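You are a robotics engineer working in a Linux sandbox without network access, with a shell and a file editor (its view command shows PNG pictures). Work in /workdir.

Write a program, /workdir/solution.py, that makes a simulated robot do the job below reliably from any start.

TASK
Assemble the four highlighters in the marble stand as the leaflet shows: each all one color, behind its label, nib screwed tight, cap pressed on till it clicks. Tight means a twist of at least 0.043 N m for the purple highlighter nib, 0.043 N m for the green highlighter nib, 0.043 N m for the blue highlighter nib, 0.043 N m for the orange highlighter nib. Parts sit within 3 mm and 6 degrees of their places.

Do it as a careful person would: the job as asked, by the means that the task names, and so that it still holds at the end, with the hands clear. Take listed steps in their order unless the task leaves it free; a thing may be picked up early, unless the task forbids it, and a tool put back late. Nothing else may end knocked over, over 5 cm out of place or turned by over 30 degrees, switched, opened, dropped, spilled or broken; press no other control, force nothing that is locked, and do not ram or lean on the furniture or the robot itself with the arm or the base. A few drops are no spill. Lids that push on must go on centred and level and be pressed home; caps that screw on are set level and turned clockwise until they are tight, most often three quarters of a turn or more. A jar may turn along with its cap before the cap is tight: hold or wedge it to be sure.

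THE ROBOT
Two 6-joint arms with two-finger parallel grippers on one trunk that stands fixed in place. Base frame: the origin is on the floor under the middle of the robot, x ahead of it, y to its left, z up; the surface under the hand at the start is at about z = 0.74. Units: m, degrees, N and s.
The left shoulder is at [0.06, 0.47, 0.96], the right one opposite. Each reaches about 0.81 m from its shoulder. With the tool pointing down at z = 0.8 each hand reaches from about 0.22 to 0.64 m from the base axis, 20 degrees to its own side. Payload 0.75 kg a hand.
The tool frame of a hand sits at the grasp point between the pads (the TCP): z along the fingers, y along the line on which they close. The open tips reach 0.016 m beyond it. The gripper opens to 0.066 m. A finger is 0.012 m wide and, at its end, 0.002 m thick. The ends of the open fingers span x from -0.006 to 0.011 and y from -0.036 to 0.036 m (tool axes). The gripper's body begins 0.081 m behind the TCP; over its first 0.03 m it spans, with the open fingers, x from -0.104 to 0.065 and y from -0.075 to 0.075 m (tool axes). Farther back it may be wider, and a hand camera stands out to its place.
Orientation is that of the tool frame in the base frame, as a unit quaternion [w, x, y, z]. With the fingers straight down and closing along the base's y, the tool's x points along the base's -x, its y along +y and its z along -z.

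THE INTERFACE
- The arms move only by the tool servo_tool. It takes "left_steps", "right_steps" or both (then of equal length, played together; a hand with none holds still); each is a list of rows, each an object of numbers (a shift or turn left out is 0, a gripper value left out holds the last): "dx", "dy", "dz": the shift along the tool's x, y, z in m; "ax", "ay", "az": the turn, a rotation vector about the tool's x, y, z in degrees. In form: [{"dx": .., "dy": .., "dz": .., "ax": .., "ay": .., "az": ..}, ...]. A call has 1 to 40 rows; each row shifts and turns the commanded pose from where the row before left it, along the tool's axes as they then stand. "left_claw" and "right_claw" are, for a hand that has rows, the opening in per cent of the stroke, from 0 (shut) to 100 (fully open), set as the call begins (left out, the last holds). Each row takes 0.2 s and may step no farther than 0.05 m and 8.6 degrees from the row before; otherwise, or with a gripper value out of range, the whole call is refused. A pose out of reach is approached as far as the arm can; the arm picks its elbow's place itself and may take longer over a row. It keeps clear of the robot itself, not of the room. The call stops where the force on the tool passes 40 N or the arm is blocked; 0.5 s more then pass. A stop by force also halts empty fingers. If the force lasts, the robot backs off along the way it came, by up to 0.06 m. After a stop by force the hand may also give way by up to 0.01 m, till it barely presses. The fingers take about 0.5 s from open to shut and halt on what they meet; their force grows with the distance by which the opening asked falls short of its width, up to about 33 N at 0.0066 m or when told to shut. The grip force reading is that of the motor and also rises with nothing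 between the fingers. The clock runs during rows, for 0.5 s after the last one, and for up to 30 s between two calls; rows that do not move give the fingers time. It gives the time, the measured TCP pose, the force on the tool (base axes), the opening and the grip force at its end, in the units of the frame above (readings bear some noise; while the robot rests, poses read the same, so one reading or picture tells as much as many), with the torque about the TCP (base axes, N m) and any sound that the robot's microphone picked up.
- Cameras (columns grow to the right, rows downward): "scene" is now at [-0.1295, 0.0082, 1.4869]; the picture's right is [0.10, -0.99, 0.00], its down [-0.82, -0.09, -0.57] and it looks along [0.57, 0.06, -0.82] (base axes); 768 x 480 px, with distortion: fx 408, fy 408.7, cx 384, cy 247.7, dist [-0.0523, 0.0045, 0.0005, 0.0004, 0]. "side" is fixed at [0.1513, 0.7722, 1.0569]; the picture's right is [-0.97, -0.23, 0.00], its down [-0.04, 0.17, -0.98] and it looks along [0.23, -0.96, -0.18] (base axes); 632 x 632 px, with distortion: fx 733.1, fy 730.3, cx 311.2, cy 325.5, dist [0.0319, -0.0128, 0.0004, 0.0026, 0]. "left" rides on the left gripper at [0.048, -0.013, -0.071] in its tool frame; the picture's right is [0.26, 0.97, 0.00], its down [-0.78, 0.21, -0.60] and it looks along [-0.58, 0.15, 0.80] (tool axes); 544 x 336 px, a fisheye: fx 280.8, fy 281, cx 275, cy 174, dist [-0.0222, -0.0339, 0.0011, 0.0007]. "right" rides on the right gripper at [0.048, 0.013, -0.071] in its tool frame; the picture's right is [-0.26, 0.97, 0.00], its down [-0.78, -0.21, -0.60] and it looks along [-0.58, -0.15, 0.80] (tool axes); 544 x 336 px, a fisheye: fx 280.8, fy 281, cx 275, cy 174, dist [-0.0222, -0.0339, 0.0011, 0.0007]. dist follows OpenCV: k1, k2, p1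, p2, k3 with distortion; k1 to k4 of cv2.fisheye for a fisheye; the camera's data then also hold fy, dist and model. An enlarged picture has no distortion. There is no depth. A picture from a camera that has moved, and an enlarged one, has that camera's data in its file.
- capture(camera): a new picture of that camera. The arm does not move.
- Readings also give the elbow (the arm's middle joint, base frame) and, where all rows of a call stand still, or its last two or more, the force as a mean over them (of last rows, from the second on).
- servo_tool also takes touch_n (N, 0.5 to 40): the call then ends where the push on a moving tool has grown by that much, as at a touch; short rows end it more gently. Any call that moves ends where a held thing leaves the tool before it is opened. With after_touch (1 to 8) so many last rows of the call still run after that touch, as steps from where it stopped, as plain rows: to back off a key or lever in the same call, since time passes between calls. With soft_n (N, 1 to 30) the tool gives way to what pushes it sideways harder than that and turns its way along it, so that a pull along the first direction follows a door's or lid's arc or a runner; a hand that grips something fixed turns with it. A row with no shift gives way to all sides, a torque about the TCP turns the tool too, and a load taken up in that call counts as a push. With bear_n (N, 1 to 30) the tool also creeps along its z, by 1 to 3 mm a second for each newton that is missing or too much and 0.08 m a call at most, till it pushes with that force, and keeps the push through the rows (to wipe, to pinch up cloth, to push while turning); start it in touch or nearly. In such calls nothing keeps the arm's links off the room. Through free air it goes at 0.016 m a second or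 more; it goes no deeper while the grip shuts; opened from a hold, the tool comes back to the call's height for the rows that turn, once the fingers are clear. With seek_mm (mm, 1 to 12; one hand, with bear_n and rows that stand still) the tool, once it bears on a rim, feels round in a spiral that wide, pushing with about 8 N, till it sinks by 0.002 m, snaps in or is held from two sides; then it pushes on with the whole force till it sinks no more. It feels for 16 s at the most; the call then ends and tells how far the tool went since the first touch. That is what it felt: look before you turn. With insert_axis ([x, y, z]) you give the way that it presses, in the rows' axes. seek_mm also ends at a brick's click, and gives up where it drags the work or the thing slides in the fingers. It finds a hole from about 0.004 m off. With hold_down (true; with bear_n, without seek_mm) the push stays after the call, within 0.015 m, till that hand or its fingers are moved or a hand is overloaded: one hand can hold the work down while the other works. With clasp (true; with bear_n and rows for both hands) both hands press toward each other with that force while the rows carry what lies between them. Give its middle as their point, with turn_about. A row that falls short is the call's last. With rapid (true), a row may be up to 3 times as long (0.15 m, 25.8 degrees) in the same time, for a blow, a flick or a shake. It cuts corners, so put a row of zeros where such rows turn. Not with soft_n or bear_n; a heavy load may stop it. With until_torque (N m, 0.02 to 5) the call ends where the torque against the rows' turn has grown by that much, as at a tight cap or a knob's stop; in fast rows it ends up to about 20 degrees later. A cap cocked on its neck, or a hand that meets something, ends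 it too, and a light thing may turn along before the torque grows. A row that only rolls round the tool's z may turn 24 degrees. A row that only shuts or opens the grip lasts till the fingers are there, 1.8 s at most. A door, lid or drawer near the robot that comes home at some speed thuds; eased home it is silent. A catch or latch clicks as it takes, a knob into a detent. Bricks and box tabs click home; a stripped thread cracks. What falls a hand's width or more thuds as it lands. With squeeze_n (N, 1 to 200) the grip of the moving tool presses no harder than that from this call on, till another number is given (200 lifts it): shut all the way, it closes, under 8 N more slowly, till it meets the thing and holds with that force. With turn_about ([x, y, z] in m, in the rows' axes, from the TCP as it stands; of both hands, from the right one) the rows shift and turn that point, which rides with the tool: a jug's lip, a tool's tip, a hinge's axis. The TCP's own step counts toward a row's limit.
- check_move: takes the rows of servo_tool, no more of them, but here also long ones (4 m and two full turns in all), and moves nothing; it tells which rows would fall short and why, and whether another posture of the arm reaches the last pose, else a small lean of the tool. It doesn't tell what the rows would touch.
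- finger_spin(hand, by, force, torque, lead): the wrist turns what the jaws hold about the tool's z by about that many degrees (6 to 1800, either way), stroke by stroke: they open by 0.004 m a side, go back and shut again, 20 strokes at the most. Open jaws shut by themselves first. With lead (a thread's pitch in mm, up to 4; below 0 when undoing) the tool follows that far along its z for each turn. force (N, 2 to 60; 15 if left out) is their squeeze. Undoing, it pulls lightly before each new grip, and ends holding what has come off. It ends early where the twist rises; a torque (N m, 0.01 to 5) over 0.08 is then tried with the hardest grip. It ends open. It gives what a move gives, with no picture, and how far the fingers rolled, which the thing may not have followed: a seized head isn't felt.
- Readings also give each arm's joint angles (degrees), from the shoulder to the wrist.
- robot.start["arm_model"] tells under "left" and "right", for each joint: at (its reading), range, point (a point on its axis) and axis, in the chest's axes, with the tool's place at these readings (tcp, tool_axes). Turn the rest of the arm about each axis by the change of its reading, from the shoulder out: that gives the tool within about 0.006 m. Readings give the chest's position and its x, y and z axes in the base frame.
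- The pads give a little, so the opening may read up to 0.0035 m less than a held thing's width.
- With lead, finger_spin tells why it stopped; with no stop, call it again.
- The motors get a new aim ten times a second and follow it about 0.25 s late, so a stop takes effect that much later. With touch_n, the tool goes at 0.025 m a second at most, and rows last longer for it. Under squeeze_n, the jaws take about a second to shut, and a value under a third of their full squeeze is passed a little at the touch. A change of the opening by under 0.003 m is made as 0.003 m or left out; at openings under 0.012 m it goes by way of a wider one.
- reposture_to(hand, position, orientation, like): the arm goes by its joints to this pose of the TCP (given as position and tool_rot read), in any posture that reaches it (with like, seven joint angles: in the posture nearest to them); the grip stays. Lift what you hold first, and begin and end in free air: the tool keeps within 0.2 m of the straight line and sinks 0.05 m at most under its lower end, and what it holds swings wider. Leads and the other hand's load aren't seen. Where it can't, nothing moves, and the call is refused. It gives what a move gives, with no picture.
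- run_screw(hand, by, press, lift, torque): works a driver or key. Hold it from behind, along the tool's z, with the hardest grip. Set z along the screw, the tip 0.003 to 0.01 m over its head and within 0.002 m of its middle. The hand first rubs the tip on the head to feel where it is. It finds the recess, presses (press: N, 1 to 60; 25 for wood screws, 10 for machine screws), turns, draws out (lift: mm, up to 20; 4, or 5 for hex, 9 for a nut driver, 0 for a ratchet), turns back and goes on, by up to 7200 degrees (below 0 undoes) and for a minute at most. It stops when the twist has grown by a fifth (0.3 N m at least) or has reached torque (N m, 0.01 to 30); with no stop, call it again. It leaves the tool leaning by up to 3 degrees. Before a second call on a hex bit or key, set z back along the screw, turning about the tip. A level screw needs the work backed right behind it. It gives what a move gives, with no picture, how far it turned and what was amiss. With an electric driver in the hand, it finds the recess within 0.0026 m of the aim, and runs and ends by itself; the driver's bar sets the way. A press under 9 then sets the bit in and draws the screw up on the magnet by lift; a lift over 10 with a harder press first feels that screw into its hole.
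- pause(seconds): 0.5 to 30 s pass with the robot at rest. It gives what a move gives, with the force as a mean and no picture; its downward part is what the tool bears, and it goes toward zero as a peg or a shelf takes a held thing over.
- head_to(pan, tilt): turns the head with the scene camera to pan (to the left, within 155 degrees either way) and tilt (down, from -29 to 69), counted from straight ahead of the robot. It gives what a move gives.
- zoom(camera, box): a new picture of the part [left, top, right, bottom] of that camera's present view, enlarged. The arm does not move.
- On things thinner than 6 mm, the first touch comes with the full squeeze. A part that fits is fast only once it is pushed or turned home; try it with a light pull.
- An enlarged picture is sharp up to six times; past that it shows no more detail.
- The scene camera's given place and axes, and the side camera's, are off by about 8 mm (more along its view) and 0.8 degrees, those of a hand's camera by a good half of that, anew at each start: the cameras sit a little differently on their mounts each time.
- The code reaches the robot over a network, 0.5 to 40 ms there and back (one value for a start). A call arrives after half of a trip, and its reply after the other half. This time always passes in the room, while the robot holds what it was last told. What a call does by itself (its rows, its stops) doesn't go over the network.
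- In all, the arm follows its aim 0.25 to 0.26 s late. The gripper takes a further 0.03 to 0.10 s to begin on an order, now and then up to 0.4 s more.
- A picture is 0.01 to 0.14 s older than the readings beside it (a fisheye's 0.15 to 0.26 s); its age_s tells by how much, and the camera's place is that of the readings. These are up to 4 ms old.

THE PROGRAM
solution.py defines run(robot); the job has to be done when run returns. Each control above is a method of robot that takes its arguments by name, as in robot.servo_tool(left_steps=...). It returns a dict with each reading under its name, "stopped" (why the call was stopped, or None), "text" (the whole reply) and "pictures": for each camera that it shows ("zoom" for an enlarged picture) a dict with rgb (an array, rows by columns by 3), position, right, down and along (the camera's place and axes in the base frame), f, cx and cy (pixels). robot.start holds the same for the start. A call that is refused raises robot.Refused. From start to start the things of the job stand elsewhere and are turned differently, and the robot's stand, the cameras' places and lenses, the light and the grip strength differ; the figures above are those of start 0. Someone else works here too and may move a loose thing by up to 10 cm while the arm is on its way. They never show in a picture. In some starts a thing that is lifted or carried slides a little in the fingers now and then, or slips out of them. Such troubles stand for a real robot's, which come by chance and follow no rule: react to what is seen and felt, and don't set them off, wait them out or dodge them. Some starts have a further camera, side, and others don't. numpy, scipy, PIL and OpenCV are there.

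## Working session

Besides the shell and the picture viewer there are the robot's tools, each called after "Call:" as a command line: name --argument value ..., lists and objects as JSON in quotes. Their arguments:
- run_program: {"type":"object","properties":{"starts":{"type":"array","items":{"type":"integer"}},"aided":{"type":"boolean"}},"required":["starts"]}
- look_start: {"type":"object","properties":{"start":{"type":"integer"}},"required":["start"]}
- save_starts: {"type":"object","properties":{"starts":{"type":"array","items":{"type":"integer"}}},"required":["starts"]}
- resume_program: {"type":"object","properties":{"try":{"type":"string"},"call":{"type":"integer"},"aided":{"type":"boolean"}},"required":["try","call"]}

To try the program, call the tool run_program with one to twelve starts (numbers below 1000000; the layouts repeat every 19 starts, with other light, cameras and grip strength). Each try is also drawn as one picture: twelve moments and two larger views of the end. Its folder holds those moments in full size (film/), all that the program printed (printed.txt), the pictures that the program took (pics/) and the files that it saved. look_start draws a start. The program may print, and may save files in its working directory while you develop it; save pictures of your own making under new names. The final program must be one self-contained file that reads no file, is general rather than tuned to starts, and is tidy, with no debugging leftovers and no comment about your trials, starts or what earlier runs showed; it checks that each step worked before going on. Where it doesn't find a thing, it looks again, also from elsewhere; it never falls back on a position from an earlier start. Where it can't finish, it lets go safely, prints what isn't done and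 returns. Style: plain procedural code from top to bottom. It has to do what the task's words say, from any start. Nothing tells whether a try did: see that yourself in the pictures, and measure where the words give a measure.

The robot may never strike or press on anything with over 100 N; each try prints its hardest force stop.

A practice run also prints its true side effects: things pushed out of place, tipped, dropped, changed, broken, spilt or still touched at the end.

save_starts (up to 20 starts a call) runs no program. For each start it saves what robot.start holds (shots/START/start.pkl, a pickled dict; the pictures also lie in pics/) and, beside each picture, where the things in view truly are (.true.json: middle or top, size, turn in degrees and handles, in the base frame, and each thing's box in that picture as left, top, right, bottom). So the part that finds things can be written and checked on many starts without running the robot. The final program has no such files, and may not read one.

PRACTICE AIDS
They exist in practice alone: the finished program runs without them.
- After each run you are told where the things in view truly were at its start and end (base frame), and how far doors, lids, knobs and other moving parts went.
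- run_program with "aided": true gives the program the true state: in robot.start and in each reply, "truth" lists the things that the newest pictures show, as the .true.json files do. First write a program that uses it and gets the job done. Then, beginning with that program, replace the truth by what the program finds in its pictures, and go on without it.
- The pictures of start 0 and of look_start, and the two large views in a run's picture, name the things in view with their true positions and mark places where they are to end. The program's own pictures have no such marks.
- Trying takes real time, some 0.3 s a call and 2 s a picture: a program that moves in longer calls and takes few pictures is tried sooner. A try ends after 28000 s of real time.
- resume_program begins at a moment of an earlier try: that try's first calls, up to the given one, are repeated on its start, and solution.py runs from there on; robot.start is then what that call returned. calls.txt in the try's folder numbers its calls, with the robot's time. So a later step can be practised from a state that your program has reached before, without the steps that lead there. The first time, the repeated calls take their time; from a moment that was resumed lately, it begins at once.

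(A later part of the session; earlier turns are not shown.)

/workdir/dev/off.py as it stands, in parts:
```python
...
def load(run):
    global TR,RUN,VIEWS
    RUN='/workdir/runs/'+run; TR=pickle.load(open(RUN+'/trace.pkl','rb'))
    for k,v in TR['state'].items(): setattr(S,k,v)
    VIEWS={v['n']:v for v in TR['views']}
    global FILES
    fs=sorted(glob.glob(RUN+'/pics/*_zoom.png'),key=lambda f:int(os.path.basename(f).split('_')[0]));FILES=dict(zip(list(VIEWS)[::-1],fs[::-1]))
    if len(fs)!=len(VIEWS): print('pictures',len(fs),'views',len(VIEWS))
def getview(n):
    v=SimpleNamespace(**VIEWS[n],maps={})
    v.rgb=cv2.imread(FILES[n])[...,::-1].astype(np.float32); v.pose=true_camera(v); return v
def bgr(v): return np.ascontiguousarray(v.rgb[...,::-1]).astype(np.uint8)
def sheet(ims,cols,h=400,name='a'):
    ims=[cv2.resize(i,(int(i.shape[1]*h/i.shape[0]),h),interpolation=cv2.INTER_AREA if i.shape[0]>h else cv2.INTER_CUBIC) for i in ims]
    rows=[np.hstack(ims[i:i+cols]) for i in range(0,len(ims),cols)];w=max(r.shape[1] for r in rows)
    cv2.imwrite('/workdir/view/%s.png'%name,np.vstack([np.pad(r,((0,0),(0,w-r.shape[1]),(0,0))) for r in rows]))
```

View /workdir/view/a.png

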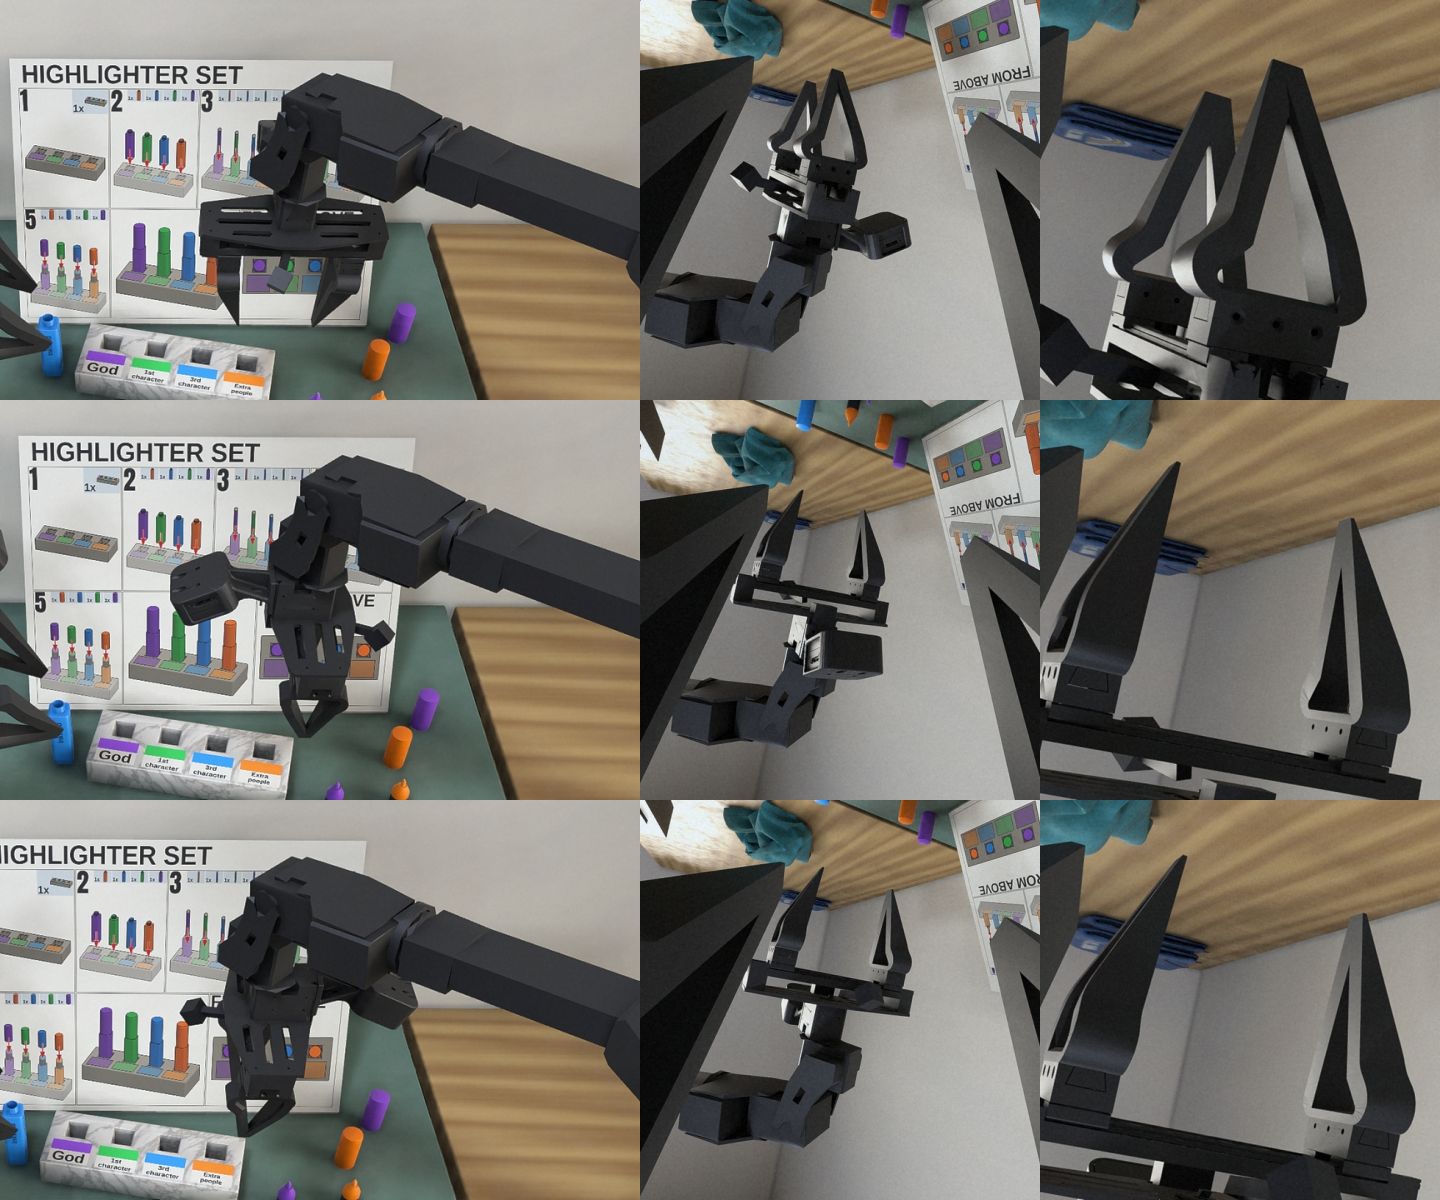

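```bash
cd /workdir; ls; ls src dev runs; wc -l src/*; cat src/10_core.py src/20_move.py
```

```text
__pycache__
dev
pics
runs
shots
solution.py
src
start0
view
dev:
build.sh
cal1.py
cal2.py
e1.py
k1.py
lib0.py
lst.py
lst2.py
off.py
plot.py
r1.py
trace.py

runs:
002_start0
003_start0
004_start0
005_start0
006_start0
006_start1
007_start0
008_start0
009_start0

src:
10_core.py
20_move.py
30_cam.py
40_cal.py
  161 src/10_core.py
   91 src/20_move.py
  106 src/30_cam.py
  149 src/40_cal.py
  507 total
from types import SimpleNamespace

import cv2
import numpy as np
from scipy.ndimage import gaussian_filter1d
from scipy.optimize import least_squares
from scipy.spatial import ConvexHull
from scipy.spatial.transform import Rotation

MM = 0.001
UP = np.array([0.0, 0.0, 1.0])
HANDS = ("left", "right")
OTHER = {"left": "right", "right": "left"}
SIDE = {"left": 1.0, "right": -1.0}

S = SimpleNamespace()  # all that the program knows about the robot and the table


class Trouble(Exception):
    """A step did not work out; the caller looks again and retries."""


# ---------------------------------------------------------------- geometry

def unit(v):
    return v / np.maximum(np.linalg.norm(v, axis=-1, keepdims=True), 1e-12)


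def wrap(degrees):
    return (degrees + 180.0) % 360.0 - 180.0


def shift(*xyz):
    xyz = np.asarray(xyz[0] if len(xyz) == 1 else xyz, float)
    pose = np.tile(np.eye(4), xyz.shape[:-1] + (1, 1))
    pose[..., :3, 3] = xyz
    return pose


def turn(axis, degrees):
    angle = np.radians(np.asarray(degrees, float))
    i, j = {"x": (1, 2), "y": (2, 0), "z": (0, 1)}[axis]
    pose = np.tile(np.eye(4), angle.shape + (1, 1))
    pose[..., i, i] = pose[..., j, j] = np.cos(angle)
    pose[..., j, i] = np.sin(angle)
    pose[..., i, j] = -np.sin(angle)
    return pose


def twist(six):
    """The pose made of a shift in m and a rotation vector in radians."""
    pose = shift(six[:3])
    pose[:3, :3] = cv2.Rodrigues(np.array(six[3:6], float))[0]
    return pose


def untwist(pose):
    return np.r_[pose[:3, 3], Rotation.from_matrix(pose[:3, :3]).as_rotvec()]


def inv(pose):
    return np.linalg.inv(pose)


def apply(pose, points):
    return np.asarray(points) @ np.swapaxes(pose[..., :3, :3], -1, -2) + (pose[:3, 3] if pose.ndim == 2 else pose[..., None, :3, 3])


def heading(v):
    return np.degrees(np.arctan2(v[..., 1], v[..., 0]))


def angle_between(a, b):
    return np.degrees(np.arccos(np.clip((unit(a) * unit(b)).sum(-1), -1, 1)))


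def pointing(azimuth, tilt):
    """Tool orientation: fingers down, then swung out by tilt toward the azimuth, closing level."""
    return turn("z", azimuth) @ turn("y", 180.0 - np.asarray(tilt, float))


def blend(a, b, share):
    step = untwist(inv(a) @ b)
    return a @ twist(step * share)


# ---------------------------------------------------------------- the arms

SHOULDER = {hand: np.array([0.06, 0.47 * SIDE[hand], 0.96]) for hand in HANDS}
JOINT_SIGN = {"left": np.array([-1, 1, 1, -1, 1, -1.0]), "right": np.ones(6)}
UPPER_ARM = np.array([0.05955, 0.0, 0.3])
FOREARM = 0.3
WRIST_TO_TCP = 0.1997
JOINT_LOW = np.array([-170, -95, 36, -150, 14, -165.0])
JOINT_HIGH = np.array([170, 67, 165, 150, 120, 165.0])
STROKE = 0.0661


def elbow_pose(hand, q):
    return shift(SHOULDER[hand]) @ turn("z", q[..., 0]) @ turn("y", q[..., 1]) @ shift(UPPER_ARM)


def forward(hand, q):
    wrist = elbow_pose(hand, q) @ turn("y", q[..., 2]) @ shift(0, 0, FOREARM)
    return wrist @ turn("z", q[..., 3]) @ turn("y", q[..., 4]) @ turn("z", q[..., 5]) @ shift(0, 0, WRIST_TO_TCP)


def inverse(hand, pose):
    wrist = pose[..., :3, 3] - WRIST_TO_TCP * pose[..., :3, 2] - SHOULDER[hand]
    upper = np.linalg.norm(UPPER_ARM)
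    crook = np.arctan2(UPPER_ARM[0], UPPER_ARM[2])
    bend = np.arccos(np.clip(((wrist ** 2).sum(-1) - upper ** 2 - FOREARM ** 2) / (2 * upper * FOREARM), -1, 1))
    lean = np.arctan2(np.hypot(wrist[..., 0], wrist[..., 1]), wrist[..., 2])
    lean = lean - np.arctan2(FOREARM * np.sin(bend), upper + FOREARM * np.cos(bend))
    rest = turn("y", -np.degrees(lean + bend)) @ turn("z", -heading(wrist)) @ pose
    return np.degrees(np.stack([np.radians(heading(wrist)), lean - crook, bend + crook,
                                np.arctan2(rest[..., 1, 2], rest[..., 0, 2]),
                                np.arccos(np.clip(rest[..., 2, 2], -1, 1)),
                                np.arctan2(rest[..., 2, 1], -rest[..., 2, 0])], -1))


def slack(hand, pose):
    """Degrees left to the nearest joint limit, stretched elbow or straight wrist; below 0 is out of reach."""
    q = inverse(hand, pose) - S.offset[hand]
    return np.minimum(q - JOINT_LOW, JOINT_HIGH - q).min(-1)


def read_pose(hand):
    w, x, y, z = S.reading[hand + "_tool_rot"]
    pose = shift(S.reading[hand + "_position"])
    pose[:3, :3] = Rotation.from_quat([x, y, z, w]).as_matrix()
    return pose


def read_joints(hand):
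    """The joint readings, sharpened with the finer readings of the elbow and the tool."""
    q = np.delete(S.reading[hand + "_joint angles"], 2) * JOINT_SIGN[hand]
    tried = q + np.vstack([np.zeros(6), 0.01 * np.eye(6)])
    tool = forward(hand, tried) - read_pose(hand)
    elbow = elbow_pose(hand, tried)[:, :3, 3] - S.reading[hand + "_elbow"]
    miss = np.c_[tool[:, :3, 3] / 1e-4, elbow / 1e-4, tool[:, :3, :3].reshape(7, 9) / 0.0015, (tried - q) / 0.04]
    return q - np.linalg.lstsq((miss[1:] - miss[0]).T / 0.01, miss[0], rcond=None)[0]


def tool(hand):
    """Where the tool truly is."""
    return forward(hand, read_joints(hand) + S.offset[hand])


def opening(hand):
    return S.reading[hand + "_width"]


def call(name, **arguments):
    try:
        reply = getattr(S.robot, name)(**arguments)
    except S.robot.Refused as refusal:
        raise Trouble(f"{name} was refused: {refusal}")
    if "left_position" in reply:
        S.reading = reply
    return reply


# ---------------------------------------------------------------- moving

def lead(hand, q, way):
    """How far a joint's command has to run ahead of the joint, against friction and weight, to move it that way."""
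    load = np.linalg.norm(forward(hand, q)[..., :2, 3] - SHOULDER[hand][:2], axis=-1)[..., None] / 0.6
    scale = np.where(np.arange(6) == 1, load, 1.0)
    return scale * S.sag[hand] + way * scale * S.friction[hand]


def send(commands, **options):
    """Plays commanded poses, one a row, for one hand or both."""
    count = max(len(poses) for poses in commands.values())
    for first in range(0, count, 40):
        steps = {}
        for hand, poses in commands.items():
            rows = steps[hand + "_steps"] = []
            for i in range(first, min(first + 40, count)):
                pose = poses[min(i, len(poses) - 1)]
                step = untwist(inv(S.command[hand]) @ pose)
                rows.append(dict(zip(("dx", "dy", "dz", "ax", "ay", "az"), np.r_[step[:3], np.degrees(step[3:])].tolist())))
                S.command[hand] = pose
        reply = call("servo_tool", **steps, **options)
        if reply["stopped"]:
            break
    return reply


def commands_for(hand, joints):
    """Commanded poses that take the arm through these true joint angles."""
    joints = np.asarray(joints) - S.offset[hand]
    at, ways = read_joints(hand), []
    for q in joints:
        moving = abs(q - at) > 0.04
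        S.way[hand] = np.where(moving, np.sign(q - at), S.way[hand])
        at = np.where(moving, q, at)
        ways.append(S.way[hand])
    poses, last = [], S.command[hand]
    for pose in forward(hand, joints + lead(hand, joints, np.array(ways))):
        step = untwist(inv(last) @ pose)
        parts = int(max(np.linalg.norm(step[:3]) / 0.048, np.degrees(np.linalg.norm(step[3:])) / 8.3)) + 1
        poses += [blend(last, pose, (i + 1) / parts) for i in range(parts)]
        last = pose
    return poses


def joint_line(hand, start, end):
    a, b = inverse(hand, start), inverse(hand, end)
    fine = forward(hand, np.linspace(a, b, 21))
    length = np.linalg.norm(np.diff(fine[:, :3, 3], axis=0), axis=1).max() * 20
    swing = angle_between(np.swapaxes(fine[1:, :3, :3], 1, 2), np.swapaxes(fine[:-1, :3, :3], 1, 2)).max() * 20
    count = int(max(length / 0.035, swing / 6.5, abs(b - a).max() / 8)) + 1
    return a + (b - a) * np.r_[np.arange(1, count) / count, 1 - 0.3 / count, 1][:, None]


def straight_line(hand, start, end, step):
    move = untwist(inv(start) @ end)
    count = int(max(np.linalg.norm(move[:3]) / step, np.degrees(np.linalg.norm(move[3:])) / 5)) + 1
    return inverse(hand, np.array([blend(start, end, (i + 1) / count) for i in range(count)]))


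def swing_to(goals):
    """Takes one hand or both to poses through free air, joint by joint."""
    reply = send({hand: commands_for(hand, joint_line(hand, tool(hand), pose)) for hand, pose in goals.items()})
    return reply


def glide(hand, pose, step=0.012, **options):
    return send({hand: commands_for(hand, straight_line(hand, tool(hand), pose, step))}, **options)


def set_jaws(hand, width, rows=2, **options):
    return send({hand: [S.command[hand]] * rows}, **{hand + "_claw": float(np.clip(100 * width / STROKE, 0, 100))}, **options)


def park_pose(hand):
    return shift(0.30, 0.44 * SIDE[hand], 1.02) @ pointing(-8 * SIDE[hand], 0)


def begin(robot):
    S.robot, S.reading = robot, robot.start
    S.offset = {hand: np.zeros(6) for hand in HANDS}
    S.mount = {hand: np.eye(4) for hand in HANDS}
    S.way = {hand: np.zeros(6) for hand in HANDS}
    S.sag = {hand: np.array([0, -0.85, -0.05, 0, -0.4, 0]) for hand in HANDS}
    S.friction = {hand: np.array([0.15, 1.15, 0.45, 0.3, 0.2, 0.1]) for hand in HANDS}
    S.command = {hand: read_pose(hand) for hand in HANDS}
    S.lens = {name: robot.start["pictures"][name] for name in HANDS + ("scene",)}
    S.seat = {hand: inv(read_pose(hand)) @ camera_pose(S.lens[hand]) for hand in HANDS}
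    S.scene_error = np.eye(4)
```

```bash
cd /workdir; cat src/30_cam.py src/40_cal.py; cat dev/build.sh dev/trace.py dev/off.py dev/e1.py
```

```text
# ---------------------------------------------------------------- pictures

HUES = {"purple": 272.0, "green": 130.0, "blue": 208.0, "orange": 26.0}


def camera_pose(picture):
    pose = shift(picture["position"])
    pose[:3, :3] = Rotation.from_matrix(np.array([picture["right"], picture["down"], picture["along"]]).T).as_matrix()
    return pose


def true_camera(view):
    if view.camera == "scene":
        return view.given @ S.scene_error
    return forward(view.camera, view.joints + S.offset[view.camera]) @ inv(forward(view.camera, view.joints)) @ view.given @ S.mount[view.camera]


def camera_now(camera):
    if camera == "scene":
        return camera_pose(S.lens["scene"]) @ S.scene_error
    return tool(camera) @ S.seat[camera] @ S.mount[camera]


def raw_pixels(camera, points):
    """Where points show in the camera's plain, distorted picture."""
    lens = S.lens[camera]
    local = apply(inv(camera_now(camera)), points)
    off_axis = np.arctan2(np.linalg.norm(local[:, :2], axis=1), local[:, 2])
    radius = off_axis if lens.get("model") == "fisheye" else np.tan(np.minimum(off_axis, 1.0))
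    k = lens.get("dist", (0, 0))
    bent = np.minimum(radius, 1.2)
    radius = radius * (1 + k[0] * bent ** 2 + k[1] * bent ** 4)
    return unit(local[:, :2]) * radius[:, None] * lens["f"] + [lens["cx"], lens["cy"]]


def look(camera, points, margin=10):
    """An enlarged picture that holds the points."""
    height, width = S.lens[camera]["rgb"].shape[:2]
    pixels = raw_pixels(camera, np.asarray(points))
    middle = (pixels.min(0) + pixels.max(0)) / 2
    half = np.maximum(np.ptp(pixels, axis=0) / 2 + margin, np.array([width, height]) / 12)
    low = np.clip(middle - half, 0, [width - 24, height - 24])
    high = np.clip(middle + half, low + 24, [width, height])
    picture = call("zoom", camera=camera, box=[int(v) for v in (*low, *high)])["pictures"]["zoom"]
    view = SimpleNamespace(camera=camera, given=camera_pose(picture), f=picture["f"], maps={},
                           centre=np.array([picture["cx"], picture["cy"]]), rgb=np.asarray(picture["rgb"], np.float32),
                           joints=read_joints(camera) if camera in HANDS else None)
    view.pose = true_camera(view)
    return view


def project(view, points, pose=None):
    local = apply(inv(view.pose if pose is None else pose), points)
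    return local[..., :2] / np.maximum(local[..., 2:], 0.005) * view.f + view.centre


def on_level(view, pixels, height):
    rays = np.c_[(pixels - view.centre) / view.f, np.ones(len(pixels))] @ view.pose[:3, :3].T
    return view.pose[:3, 3] + rays * ((height - view.pose[2, 3]) / np.minimum(rays[:, 2:], -1e-6))


def likeness(view, colour):
    """For each pixel, from 0 to 1, how well it fits one of the four colours, black or white."""
    if colour not in view.maps:
        if "hsv" not in view.maps:
            view.maps["hsv"] = cv2.cvtColor(cv2.GaussianBlur(view.rgb, (0, 0), 0.8) / 255, cv2.COLOR_RGB2HSV)
        hue, saturation, value = np.moveaxis(view.maps["hsv"], -1, 0)
        if colour == "black":
            match = np.clip((0.30 - value) / 0.12, 0, 1) * np.clip((0.075 - saturation * value) / 0.04, 0, 1)
        elif colour == "white":
            match = np.clip((value - 0.3) / 0.15, 0, 1) * np.clip((0.3 - saturation) / 0.12, 0, 1)
        else:
            match = np.clip((28 - abs(wrap(hue - HUES[colour]))) / 12, 0, 1) * np.clip((saturation - 0.3) / 0.2, 0, 1)
            match *= np.clip(saturation * value / 0.08 - 0.5, 0, 1)
        view.maps[colour] = match.astype(np.float32)
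    return view.maps[colour]


def sample(image, pixels):
    pixels = np.asarray(pixels, np.float32)
    flat = pixels.reshape(-1, pixels.shape[-2], 2)
    values = cv2.remap(image, flat, None, cv2.INTER_LINEAR, borderMode=cv2.BORDER_REPLICATE)
    return values.reshape(pixels.shape[:-1] + image.shape[2:])


def in_picture(view, pixels, margin=4):
    return ((pixels > margin) & (pixels < np.array(view.rgb.shape[1::-1]) - 1 - margin)).all(-1)


def find_edges(view, colour, pixels, normals, reach):
    """Along each normal, the place where the colour ends, and whether there is one."""
    offsets = np.arange(-reach - 4, reach + 4.01, 0.5)
    lines = pixels[:, None] + normals[:, None] * offsets[:, None]
    drop = -5 * gaussian_filter1d(sample(likeness(view, colour), lines), 2, axis=1, order=1)
    slope = np.linalg.norm(gaussian_filter1d(sample(view.rgb, lines), 1.5, axis=1, order=1), axis=2)
    drop[:, :8] = drop[:, -8:] = -1
    each = np.arange(len(pixels))
    rough = np.argmax(drop * (1 - 0.3 * (offsets / reach) ** 2), 1)
    near = rough[:, None] + np.arange(-4, 5)
    peak = near[each, np.argmax(slope[each[:, None], near], 1)]
    before, top, after = (slope[each, peak + i] for i in (-1, 0, 1))
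    offset = offsets[peak] + 0.5 * np.clip(0.5 * (before - after) / np.minimum(before - 2 * top + after, -1e-9), -1, 1)
    found = pixels + normals * offset[:, None]
    return found, (drop[each, rough] > 0.35) & in_picture(view, found)


# ---------------------------------------------------------------- the stand, and calibrating on its labels

TABLE_Z = 0.74
STAND_SIZE = np.array([0.216, 0.080, 0.036])
SLOT_X = 0.052 * (np.arange(4) - 1.5)
SOCKET_Y = 0.015
BAND_Y, BAND_HALF = -0.0102, np.array([0.022, 0.0072])
CORNERS = np.array([[-1, -1], [1, -1], [1, 1], [-1, 1.0]])


def band_points(slot, grow=0.0):
    """Points round the colour band of a label and their outward directions, in the frame of the stand's top."""
    across = [(t, s, 0, s) for t in np.linspace(-0.9, 0.9, 14) for s in (-1, 1)]
    ends = [(s, t, s, 0) for t in np.linspace(-0.7, 0.7, 6) for s in (-1, 1)]
    table = np.array(across + ends, float)
    flat = table[:, :2] * BAND_HALF + table[:, 2:] * grow + [SLOT_X[slot], BAND_Y]
    return np.c_[flat, np.zeros(len(flat))], np.c_[table[:, 2:], np.zeros(len(flat))]


def band_corners(stand):
    return apply(stand, [[x * 0.102, BAND_Y + y * 0.01, 0] for x, y in CORNERS])


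def band_contrast(view, poses, slot, colour):
    inside, outside = (sample(likeness(view, colour), project(view, apply(poses, band_points(slot, grow)[0]))).mean(-1)
                       for grow in (-3 * MM, 3 * MM))
    return inside - outside


def find_stand(view):
    """The stand's rough pose and its labels' colours, from the row of four colour bands."""
    guesses = []
    for colour in HUES:
        for outline in cv2.findContours((likeness(view, colour) > 0.5).astype(np.uint8), cv2.RETR_EXTERNAL, cv2.CHAIN_APPROX_NONE)[0]:
            flat = on_level(view, outline[:, 0].astype(float), TABLE_Z + STAND_SIZE[2])[:, :2] / MM
            middle, (a, b), angle = cv2.minAreaRect(flat.astype(np.float32))
            if 36 < max(a, b) < 52 and 9 < min(a, b) < 20:
                for yaw in angle + (90 if b > a else 0) + np.r_[-6:7:1.5, 174:187:1.5]:
                    band = shift(middle[0] * MM, middle[1] * MM, TABLE_Z + STAND_SIZE[2]) @ turn("z", yaw)
                    guesses += [band @ shift(-x, -BAND_Y, 0) for x in SLOT_X]
    if not guesses:
        raise Trouble("the stand's labels are not in view")
    guesses = np.array(guesses)
    contrast = np.array([[band_contrast(view, guesses, slot, colour) for colour in HUES] for slot in range(4)])
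    marble = sample(likeness(view, "white"), project(view, apply(guesses, [[x, 0.034, 0] for x in np.linspace(-0.1, 0.1, 20)])))
    best = np.argmax(contrast.max(1).sum(0) + 0.5 * marble.mean(-1))
    colours = [list(HUES)[i] for i in contrast[:, :, best].argmax(1)]
    if len(set(colours)) < 4 or contrast[:, :, best].max(1).sum() < 2.2:
        raise Trouble("the stand's labels are not clear")
    return guesses[best], colours


def band_edges(view, stand, search):
    """Finds the label edges in one picture, up to `search` degrees off; gives stand points, pixels and normals."""
    distance = np.linalg.norm(stand[:3, 3] - view.pose[:3, 3])
    steps = np.arange(-np.radians(search) * distance, np.radians(search) * distance, 2 * MM)
    across = unit(np.cross(stand[:3, 3] - view.pose[:3, 3], UP))
    axes = np.array([across, unit(np.cross(stand[:3, 3] - view.pose[:3, 3], across))])
    poses = shift(np.stack(np.meshgrid(steps, steps), -1).reshape(-1, 2) @ axes) @ stand
    stand = poses[np.argmax(sum(band_contrast(view, poses, slot, colour) for slot, colour in enumerate(S.labels)))]
    for reach in (14, 12, 8, 5, 3, 3):
        seen = []
        for slot, colour in enumerate(S.labels):
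            points, outward = band_points(slot)
            pixels = project(view, apply(stand, points))
            along = unit(project(view, apply(stand, points + np.cross(UP, outward) * 1e-4)) - pixels)
            normals = along[:, ::-1] * [-1, 1]
            found, good = find_edges(view, colour, pixels, normals, reach)
            good &= sample(likeness(view, "white"), found + 3 * normals) > 0.5
            seen.append((points[good], found[good], normals[good]))
        points, found, normals = (np.concatenate(column) for column in zip(*seen))
        if len(points) < 60:
            return None
        miss = lambda x: np.r_[((project(view, apply(stand @ twist(x), points)) - found) * normals).sum(1), x[3:] * reach * 2]
        fit = least_squares(miss, np.zeros(6), loss="soft_l1", f_scale=reach / 10, x_scale=[0.2] * 3 + [1] * 3, max_nfev=12)
        stand = stand @ twist(fit.x)
    good = abs(fit.fun[:-3]) < 0.6
    return (points[good], found[good], normals[good]) if good.sum() > 60 else None


def viewing_poses(hand):
    """Tool poses with well-mixed wrist angles, from which the hand's camera sees the labels."""
    labels = S.stand[:3, 3]
    toward = heading(labels - SHOULDER[hand])
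    poses = []
    for azimuth, tilt, roll in ((0, 5, 0), (35, 8, 25), (40, 30, 0), (15, 45, -25), (-25, 42, 20), (-45, 25, 0), (-50, 5, -15), (-5, 22, 0)):
        tools = []
        for distance in np.arange(0.14, 0.45, 0.015):
            for off_axis in (14, 18, 22):
                frame = pointing(toward + azimuth * SIDE[hand], tilt) @ turn("z", roll * SIDE[hand])
                sight = (frame @ turn("y", -off_axis))[:3, 2]
                tools.append(shift(labels - sight * distance - (frame @ S.seat[hand])[:3, 3]) @ frame)
        tools = np.array(tools)
        lowest = np.minimum(tools[:, 2, 3], (tools @ S.seat[hand])[:, 2, 3])
        usable = (slack(hand, tools) > 3) & (lowest > TABLE_Z + 0.15) & (tools[:, 0, 3] < labels[0] + 0.03) & (tools[:, 0, 3] > 0.27)
        if usable.any():
            poses.append(tools[np.argmax(usable)])
    return poses


def solve_calibration(sightings):
    """Joint offsets, camera seats and the stand's place that together explain all the label edges."""
    rough = S.stand
    spread = np.r_[np.tile(np.r_[0.5, 0.5, 0.5, 2, 2, 2, [4 * MM] * 3, [0.008] * 3], 2), [8 * MM] * 3, [0.014] * 3, 0.05, 0.05, 0.01, 0.1]

    def misses(x):
        x = x * spread
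        for i, hand in enumerate(HANDS):
            S.offset[hand], S.mount[hand] = x[12 * i:12 * i + 6], twist(x[12 * i + 6:12 * i + 12])
        S.scene_error = twist(x[24:30])
        S.stand = rough @ shift(x[30:33]) @ turn("z", np.degrees(x[33]))
        return [((project(view, apply(S.stand, points), true_camera(view)) - found) * normals).sum(1) / view.f
                for view, (points, found, normals) in sightings]

    weights = []
    for view, (points, found, normals) in sightings:
        local = apply(inv(view.pose) @ rough, points)
        jitter = np.array([((project(view, apply(twist(e), local), np.eye(4)) - project(view, local, np.eye(4))) * normals).sum(1) / view.f
                           for e in np.diag([0.25 * MM] * 3 + [0.001] * 3)]).T
        basis, sizes, _ = np.linalg.svd(jitter * (view.camera in HANDS) + jitter * 1e-3, full_matrices=False)
        weights.append(basis.T / np.hypot(sizes, 0.3 / view.f)[:, None])
    weighted = lambda x: np.concatenate([w @ m for w, m in zip(weights, misses(x))] + [x])
    fit = least_squares(weighted, np.zeros(len(spread)), max_nfev=15)
    fit = least_squares(weighted, fit.x, loss="soft_l1", f_scale=2.0, max_nfev=15)
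    return np.linalg.norm(weighted(fit.x)[:6 * len(sightings)].reshape(-1, 6), axis=1)


def table_corners():
    return np.array([[x, y, TABLE_Z + z] for x, z in ((0.23, 0), (0.68, 0.05)) for y in (-0.40, 0.42)])


def calibrate():
    swing_to({hand: park_pose(hand) for hand in HANDS})
    call("head_to", pan=0, tilt=50)
    S.lens["scene"] = call("capture", camera="scene")["pictures"]["scene"]
    S.stand, S.labels = find_stand(look("scene", table_corners()))
    view = look("scene", band_corners(S.stand))
    sightings = [(view, band_edges(view, S.stand, 0.5))]
    for hand in HANDS:
        for pose in viewing_poses(hand):
            swing_to({hand: pose})
            view = look(hand, band_corners(S.stand), margin=28)
            sightings.append((view, band_edges(view, S.stand, 7)))
        swing_to({hand: park_pose(hand)})
    sightings = [s for s in sightings if s[1]]
    misfit = solve_calibration(sightings)
    log("calibration", len(sightings), misfit.round(1), S.offset, [untwist(S.mount[h]) for h in HANDS], untwist(S.stand), untwist(S.scene_error))
#!/bin/bash
# usage: build.sh experiment.py
cd /workdir; cat src/[1-8]*.py dev/trace.py "$1" > solution.py; python3 -m py_compile solution.py


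# ---- development tracing
import pickle as _pk, time as _time, atexit as _ae
np.set_printoptions(precision=4, suppress=True, linewidth=220)
_out = open("log.txt", "w"); _T = dict(calls=[], views=[], keep={}); _t0 = _time.time(); _n = [0]
def log(*a):
    print("[%d %.0fs]" % (_n[0], S.reading["clock"]), *a, file=_out, flush=True)
_call0, _look0 = call, look
def call(name, **k):
    _n[0] += 1
    r = _call0(name, **k)
    if "left_position" in r:
        extra = [l for l in r["text"].split("\n") if l.split(":")[0] not in r and "allow a turn" not in l]
        if extra or r["stopped"]: log("TEXT", name, r["stopped"], extra)
        _T["calls"].append((_n[0], name, k, {a: b for a, b in r.items() if a not in ("pictures", "text", "truth")}, dict(S.command), dict(S.way)))
    if "truth" in r: _T["truth"] = r["truth"]
    return r
def look(camera, points, *a, **k):
    v = _look0(camera, points, *a, **k); v.n = _n[0]
    _T["views"].append({**{a: b for a, b in vars(v).items() if a not in ("maps", "rgb")}, "widths": {h: opening(h) for h in HANDS}, "tools": {h: tool(h) for h in HANDS}})
    return v
def state():
    return {a: b for a, b in vars(S).items() if a not in ("robot", "reading", "lens")} | {"lens": {n: {**l, "rgb": np.zeros(l["rgb"].shape[:2] + (0,))} for n, l in S.lens.items()}}
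def dump():
    _T["state"] = state()
    _pk.dump(_T, open("trace.pkl", "wb")); log("real time", round(_time.time() - _t0))
def run(robot):
    try: main(robot)
    finally: dump()
# offline helpers: load the sources and a run's trace
import sys,glob,pickle,json,os
for _f in sorted(glob.glob('/workdir/src/[1-8]*.py')): exec(compile(open(_f).read(),_f,'exec'))
sys.path.insert(0,'/workdir/dev')
np.set_printoptions(precision=4, suppress=True, linewidth=220)
def log(*a): print(*a)
def load(run):
    global TR,RUN,VIEWS
    RUN='/workdir/runs/'+run; TR=pickle.load(open(RUN+'/trace.pkl','rb'))
    for k,v in TR['state'].items(): setattr(S,k,v)
    VIEWS={v['n']:v for v in TR['views']}
    global FILES
    fs=sorted(glob.glob(RUN+'/pics/*_zoom.png'),key=lambda f:int(os.path.basename(f).split('_')[0]));FILES=dict(zip(list(VIEWS)[::-1],fs[::-1]))
    if len(fs)!=len(VIEWS): print('pictures',len(fs),'views',len(VIEWS))
def getview(n):
    v=SimpleNamespace(**VIEWS[n],maps={})
    v.rgb=cv2.imread(FILES[n])[...,::-1].astype(np.float32); v.pose=true_camera(v); return v
def bgr(v): return np.ascontiguousarray(v.rgb[...,::-1]).astype(np.uint8)
def sheet(ims,cols,h=400,name='a'):
    ims=[cv2.resize(i,(int(i.shape[1]*h/i.shape[0]),h),interpolation=cv2.INTER_AREA if i.shape[0]>h else cv2.INTER_CUBIC) for i in ims]
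    rows=[np.hstack(ims[i:i+cols]) for i in range(0,len(ims),cols)];w=max(r.shape[1] for r in rows)
    cv2.imwrite('/workdir/view/%s.png'%name,np.vstack([np.pad(r,((0,0),(0,w-r.shape[1]),(0,0))) for r in rows]))
def main(robot):
    begin(robot); calibrate()
    T={t['name']:np.array(t['centre']) for t in robot.start['truth']}
    def view(hand,name,az,tilt,dist,r,hh,off=18):
        c=T[name]; F=pointing(az,tilt); s=(F@turn('y',-off))[:3,2]
        P=shift(c-s*dist-(F@S.seat[hand])[:3,3])@F
        log(name,P[:3,3],slack(hand,P)); swing_to({hand:P})
        v=look(hand,[c+[x*r,y*r,z*hh] for x,y in CORNERS for z in(-1,1)],5); _T['keep'].setdefault(name,[]).append(v.n)
    for az in(-10,30): view('left','orange highlighter barrel',az-40,30,.17,.012,.045)
    view('left','blue ink cartridge',-40,30,.17,.006,.04);view('left','blue ink cartridge',-10,10,.17,.006,.04)
    swing_to({'left':park_pose('left')})
    for az,t in((0,25),(45,30)):
        view('right','orange highlighter nib',az,t,.17,.01,.022)
        view('right','blue barrel cap',az,t,.17,.012,.025)
    view('right','green highlighter nib',60,20,.17,.02,.01)
    P=shift(.42,-.12,.95)@pointing(0,0)
    swing_to({'right':P,'left':shift(.36,.10,1.0)@pointing(-75,50)})
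    for az in(0,90,-90):
        swing_to({'right':P@turn('z',-az)})
        pts=apply(tool('right'),[[x,y,z] for x in(-.11,.07) for y in(-.08,.08) for z in(-.2,.02)])
        _T['keep'].setdefault('hand',[]).append(look('scene',pts).n); _T['keep']['hand'].append(look('left',pts).n)
        pts=apply(tool('right'),[[x,y,z] for x in(-.02,.02) for y in(-.04,.04) for z in(-.07,.02)])
        _T['keep']['hand'].append(look('left',pts).n)
```

View /workdir/start0/pics/000_scene.png

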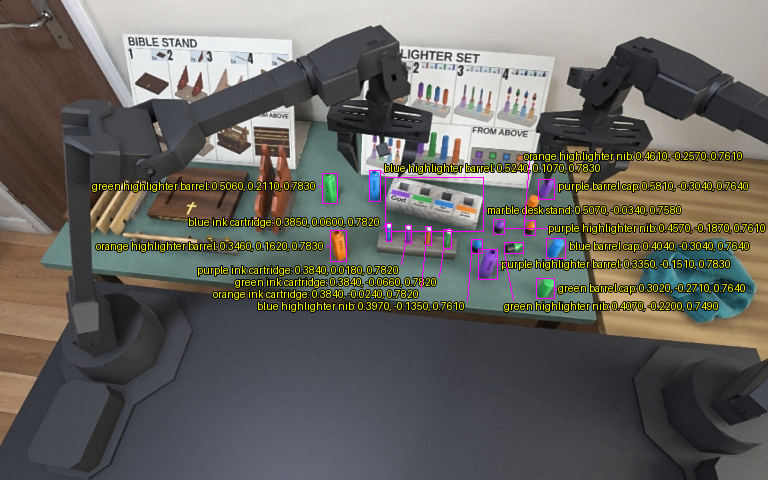

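```bash
cd /workdir; python3 - <<'E'
exec(open('/workdir/dev/off.py').read())
load('009_start0')
print(TR['keep'])
sheet([bgr(getview(n)) for n in (33,35,37,39,42,46,44,48,50)],3,544)
E
cat shots/0/pics/*scene*.true.json | head -60
```

```text
{'orange highlighter barrel': [33, 35], 'blue ink cartridge': [37, 39], 'orange highlighter nib': [42, 46], 'blue barrel cap': [44, 48], 'green highlighter nib': [50], 'hand': [53, 54, 55, 57, 58, 59, 61, 62, 63]}
{"time_s": 0.0, "things": [{"name": "marble desk stand", "centre": [0.507, -0.034, 0.758], "size": [0.216, 0.08, 0.036], "yaw": -101.0, "tilt": 0, "foot_top_z": [0.74, 0.776], "box": [385, 177, 483, 231]}, {"name": "purple highlighter barrel", "centre": [0.335, -0.151, 0.783], "size": [0.022, 0.022, 0.086], "yaw": 5.0, "tilt": 0, "foot_top_z": [0.74, 0.826], "box": [478, 249, 497, 279]}, {"name": "purple ink cartridge", "centre": [0.384, 0.018, 0.782], "size": [0.009, 0.009, 0.074], "yaw": -90.0, "tilt": 0, "foot_top_z": [0.745, 0.819], "box": [405, 225, 411, 243]}, {"name": "green highlighter barrel", "centre": [0.506, 0.211, 0.783], "size": [0.022, 0.022, 0.086], "yaw": -115.0, "tilt": 0, "foot_top_z": [0.74, 0.826], "box": [322, 173, 337, 203]}, {"name": "green ink cartridge", "centre": [0.384, -0.066, 0.782], "size": [0.009, 0.009, 0.074], "yaw": -90.0, "tilt": 0, "foot_top_z": [0.745, 0.819], "box": [443, 229, 451, 248]}, {"name": "blue highlighter barrel", "centre": [0.524, 0.107, 0.783], "size": [0.022, 0.022, 0.086], "yaw": 180.0, "tilt": 0, "foot_top_z": [0.74, 0.826], "box": [369, 170, 380, 201]}, {"name": "blue ink cartridge", "centre": [0.385, 0.06, 0.782], "size": [0.009, 0.009, 0.074], "yaw": -90.0, "tilt": 0, "foot_top_z": [0.745, 0.819], "box": [386, 223, 391, 241]}, {"name": "orange highlighter barrel",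 "centre": [0.346, 0.162, 0.783], "size": [0.022, 0.022, 0.086], "yaw": -140.0, "tilt": 0, "foot_top_z": [0.74, 0.826], "box": [330, 230, 346, 261]}, {"name": "orange ink cartridge", "centre": [0.384, -0.024, 0.782], "size": [0.009, 0.009, 0.074], "yaw": -90.0, "tilt": 0, "foot_top_z": [0.745, 0.819], "box": [425, 226, 431, 245]}, {"name": "purple highlighter nib", "centre": [0.457, -0.187, 0.761], "size": [0.018, 0.018, 0.042], "yaw": -85.0, "tilt": 0, "foot_top_z": [0.74, 0.781], "box": [493, 219, 504, 234]}, {"name": "purple barrel cap", "centre": [0.581, -0.304, 0.764], "size": [0.023, 0.023, 0.048], "yaw": -99.0, "tilt": 0, "foot_top_z": [0.74, 0.788], "box": [538, 179, 554, 199]}, {"name": "green highlighter nib", "centre": [0.407, -0.22, 0.749], "size": [0.018, 0.018, 0.042], "yaw": -67.0, "tilt": 90, "foot_top_z": [0.74, 0.758], "box": [504, 242, 523, 253]}, {"name": "green barrel cap", "centre": [0.302, -0.271, 0.764], "size": [0.023, 0.023, 0.048], "yaw": -105.0, "tilt": 0, "foot_top_z": [0.74, 0.788], "box": [536, 278, 554, 298]}, {"name": "blue highlighter nib", "centre": [0.397, -0.135, 0.761], "size": [0.018, 0.018, 0.042], "yaw": -108.0, "tilt": 0, "foot_top_z": [0.74, 0.781], "box": [471, 239, 482, 253]}, {"name": "blue barrel cap", "centre": [0.404, -0.304, 0.764], "size": [0.023, 0.023, 0.048], "yaw": -53.0, "tilt": 0, "foot_top_z": [0.74, 0.788], "box": [546, 238, 565, 258]}, {"name": "orange highlighter nib", "centre": [0.461, -0.257, 0.761], "size": [0.018, 0.018, 0.042], "yaw": -91.0, "tilt": 0, "foot_top_z": [0.74, 0.781], "box": [524, 220, 535, 235]}]}
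```

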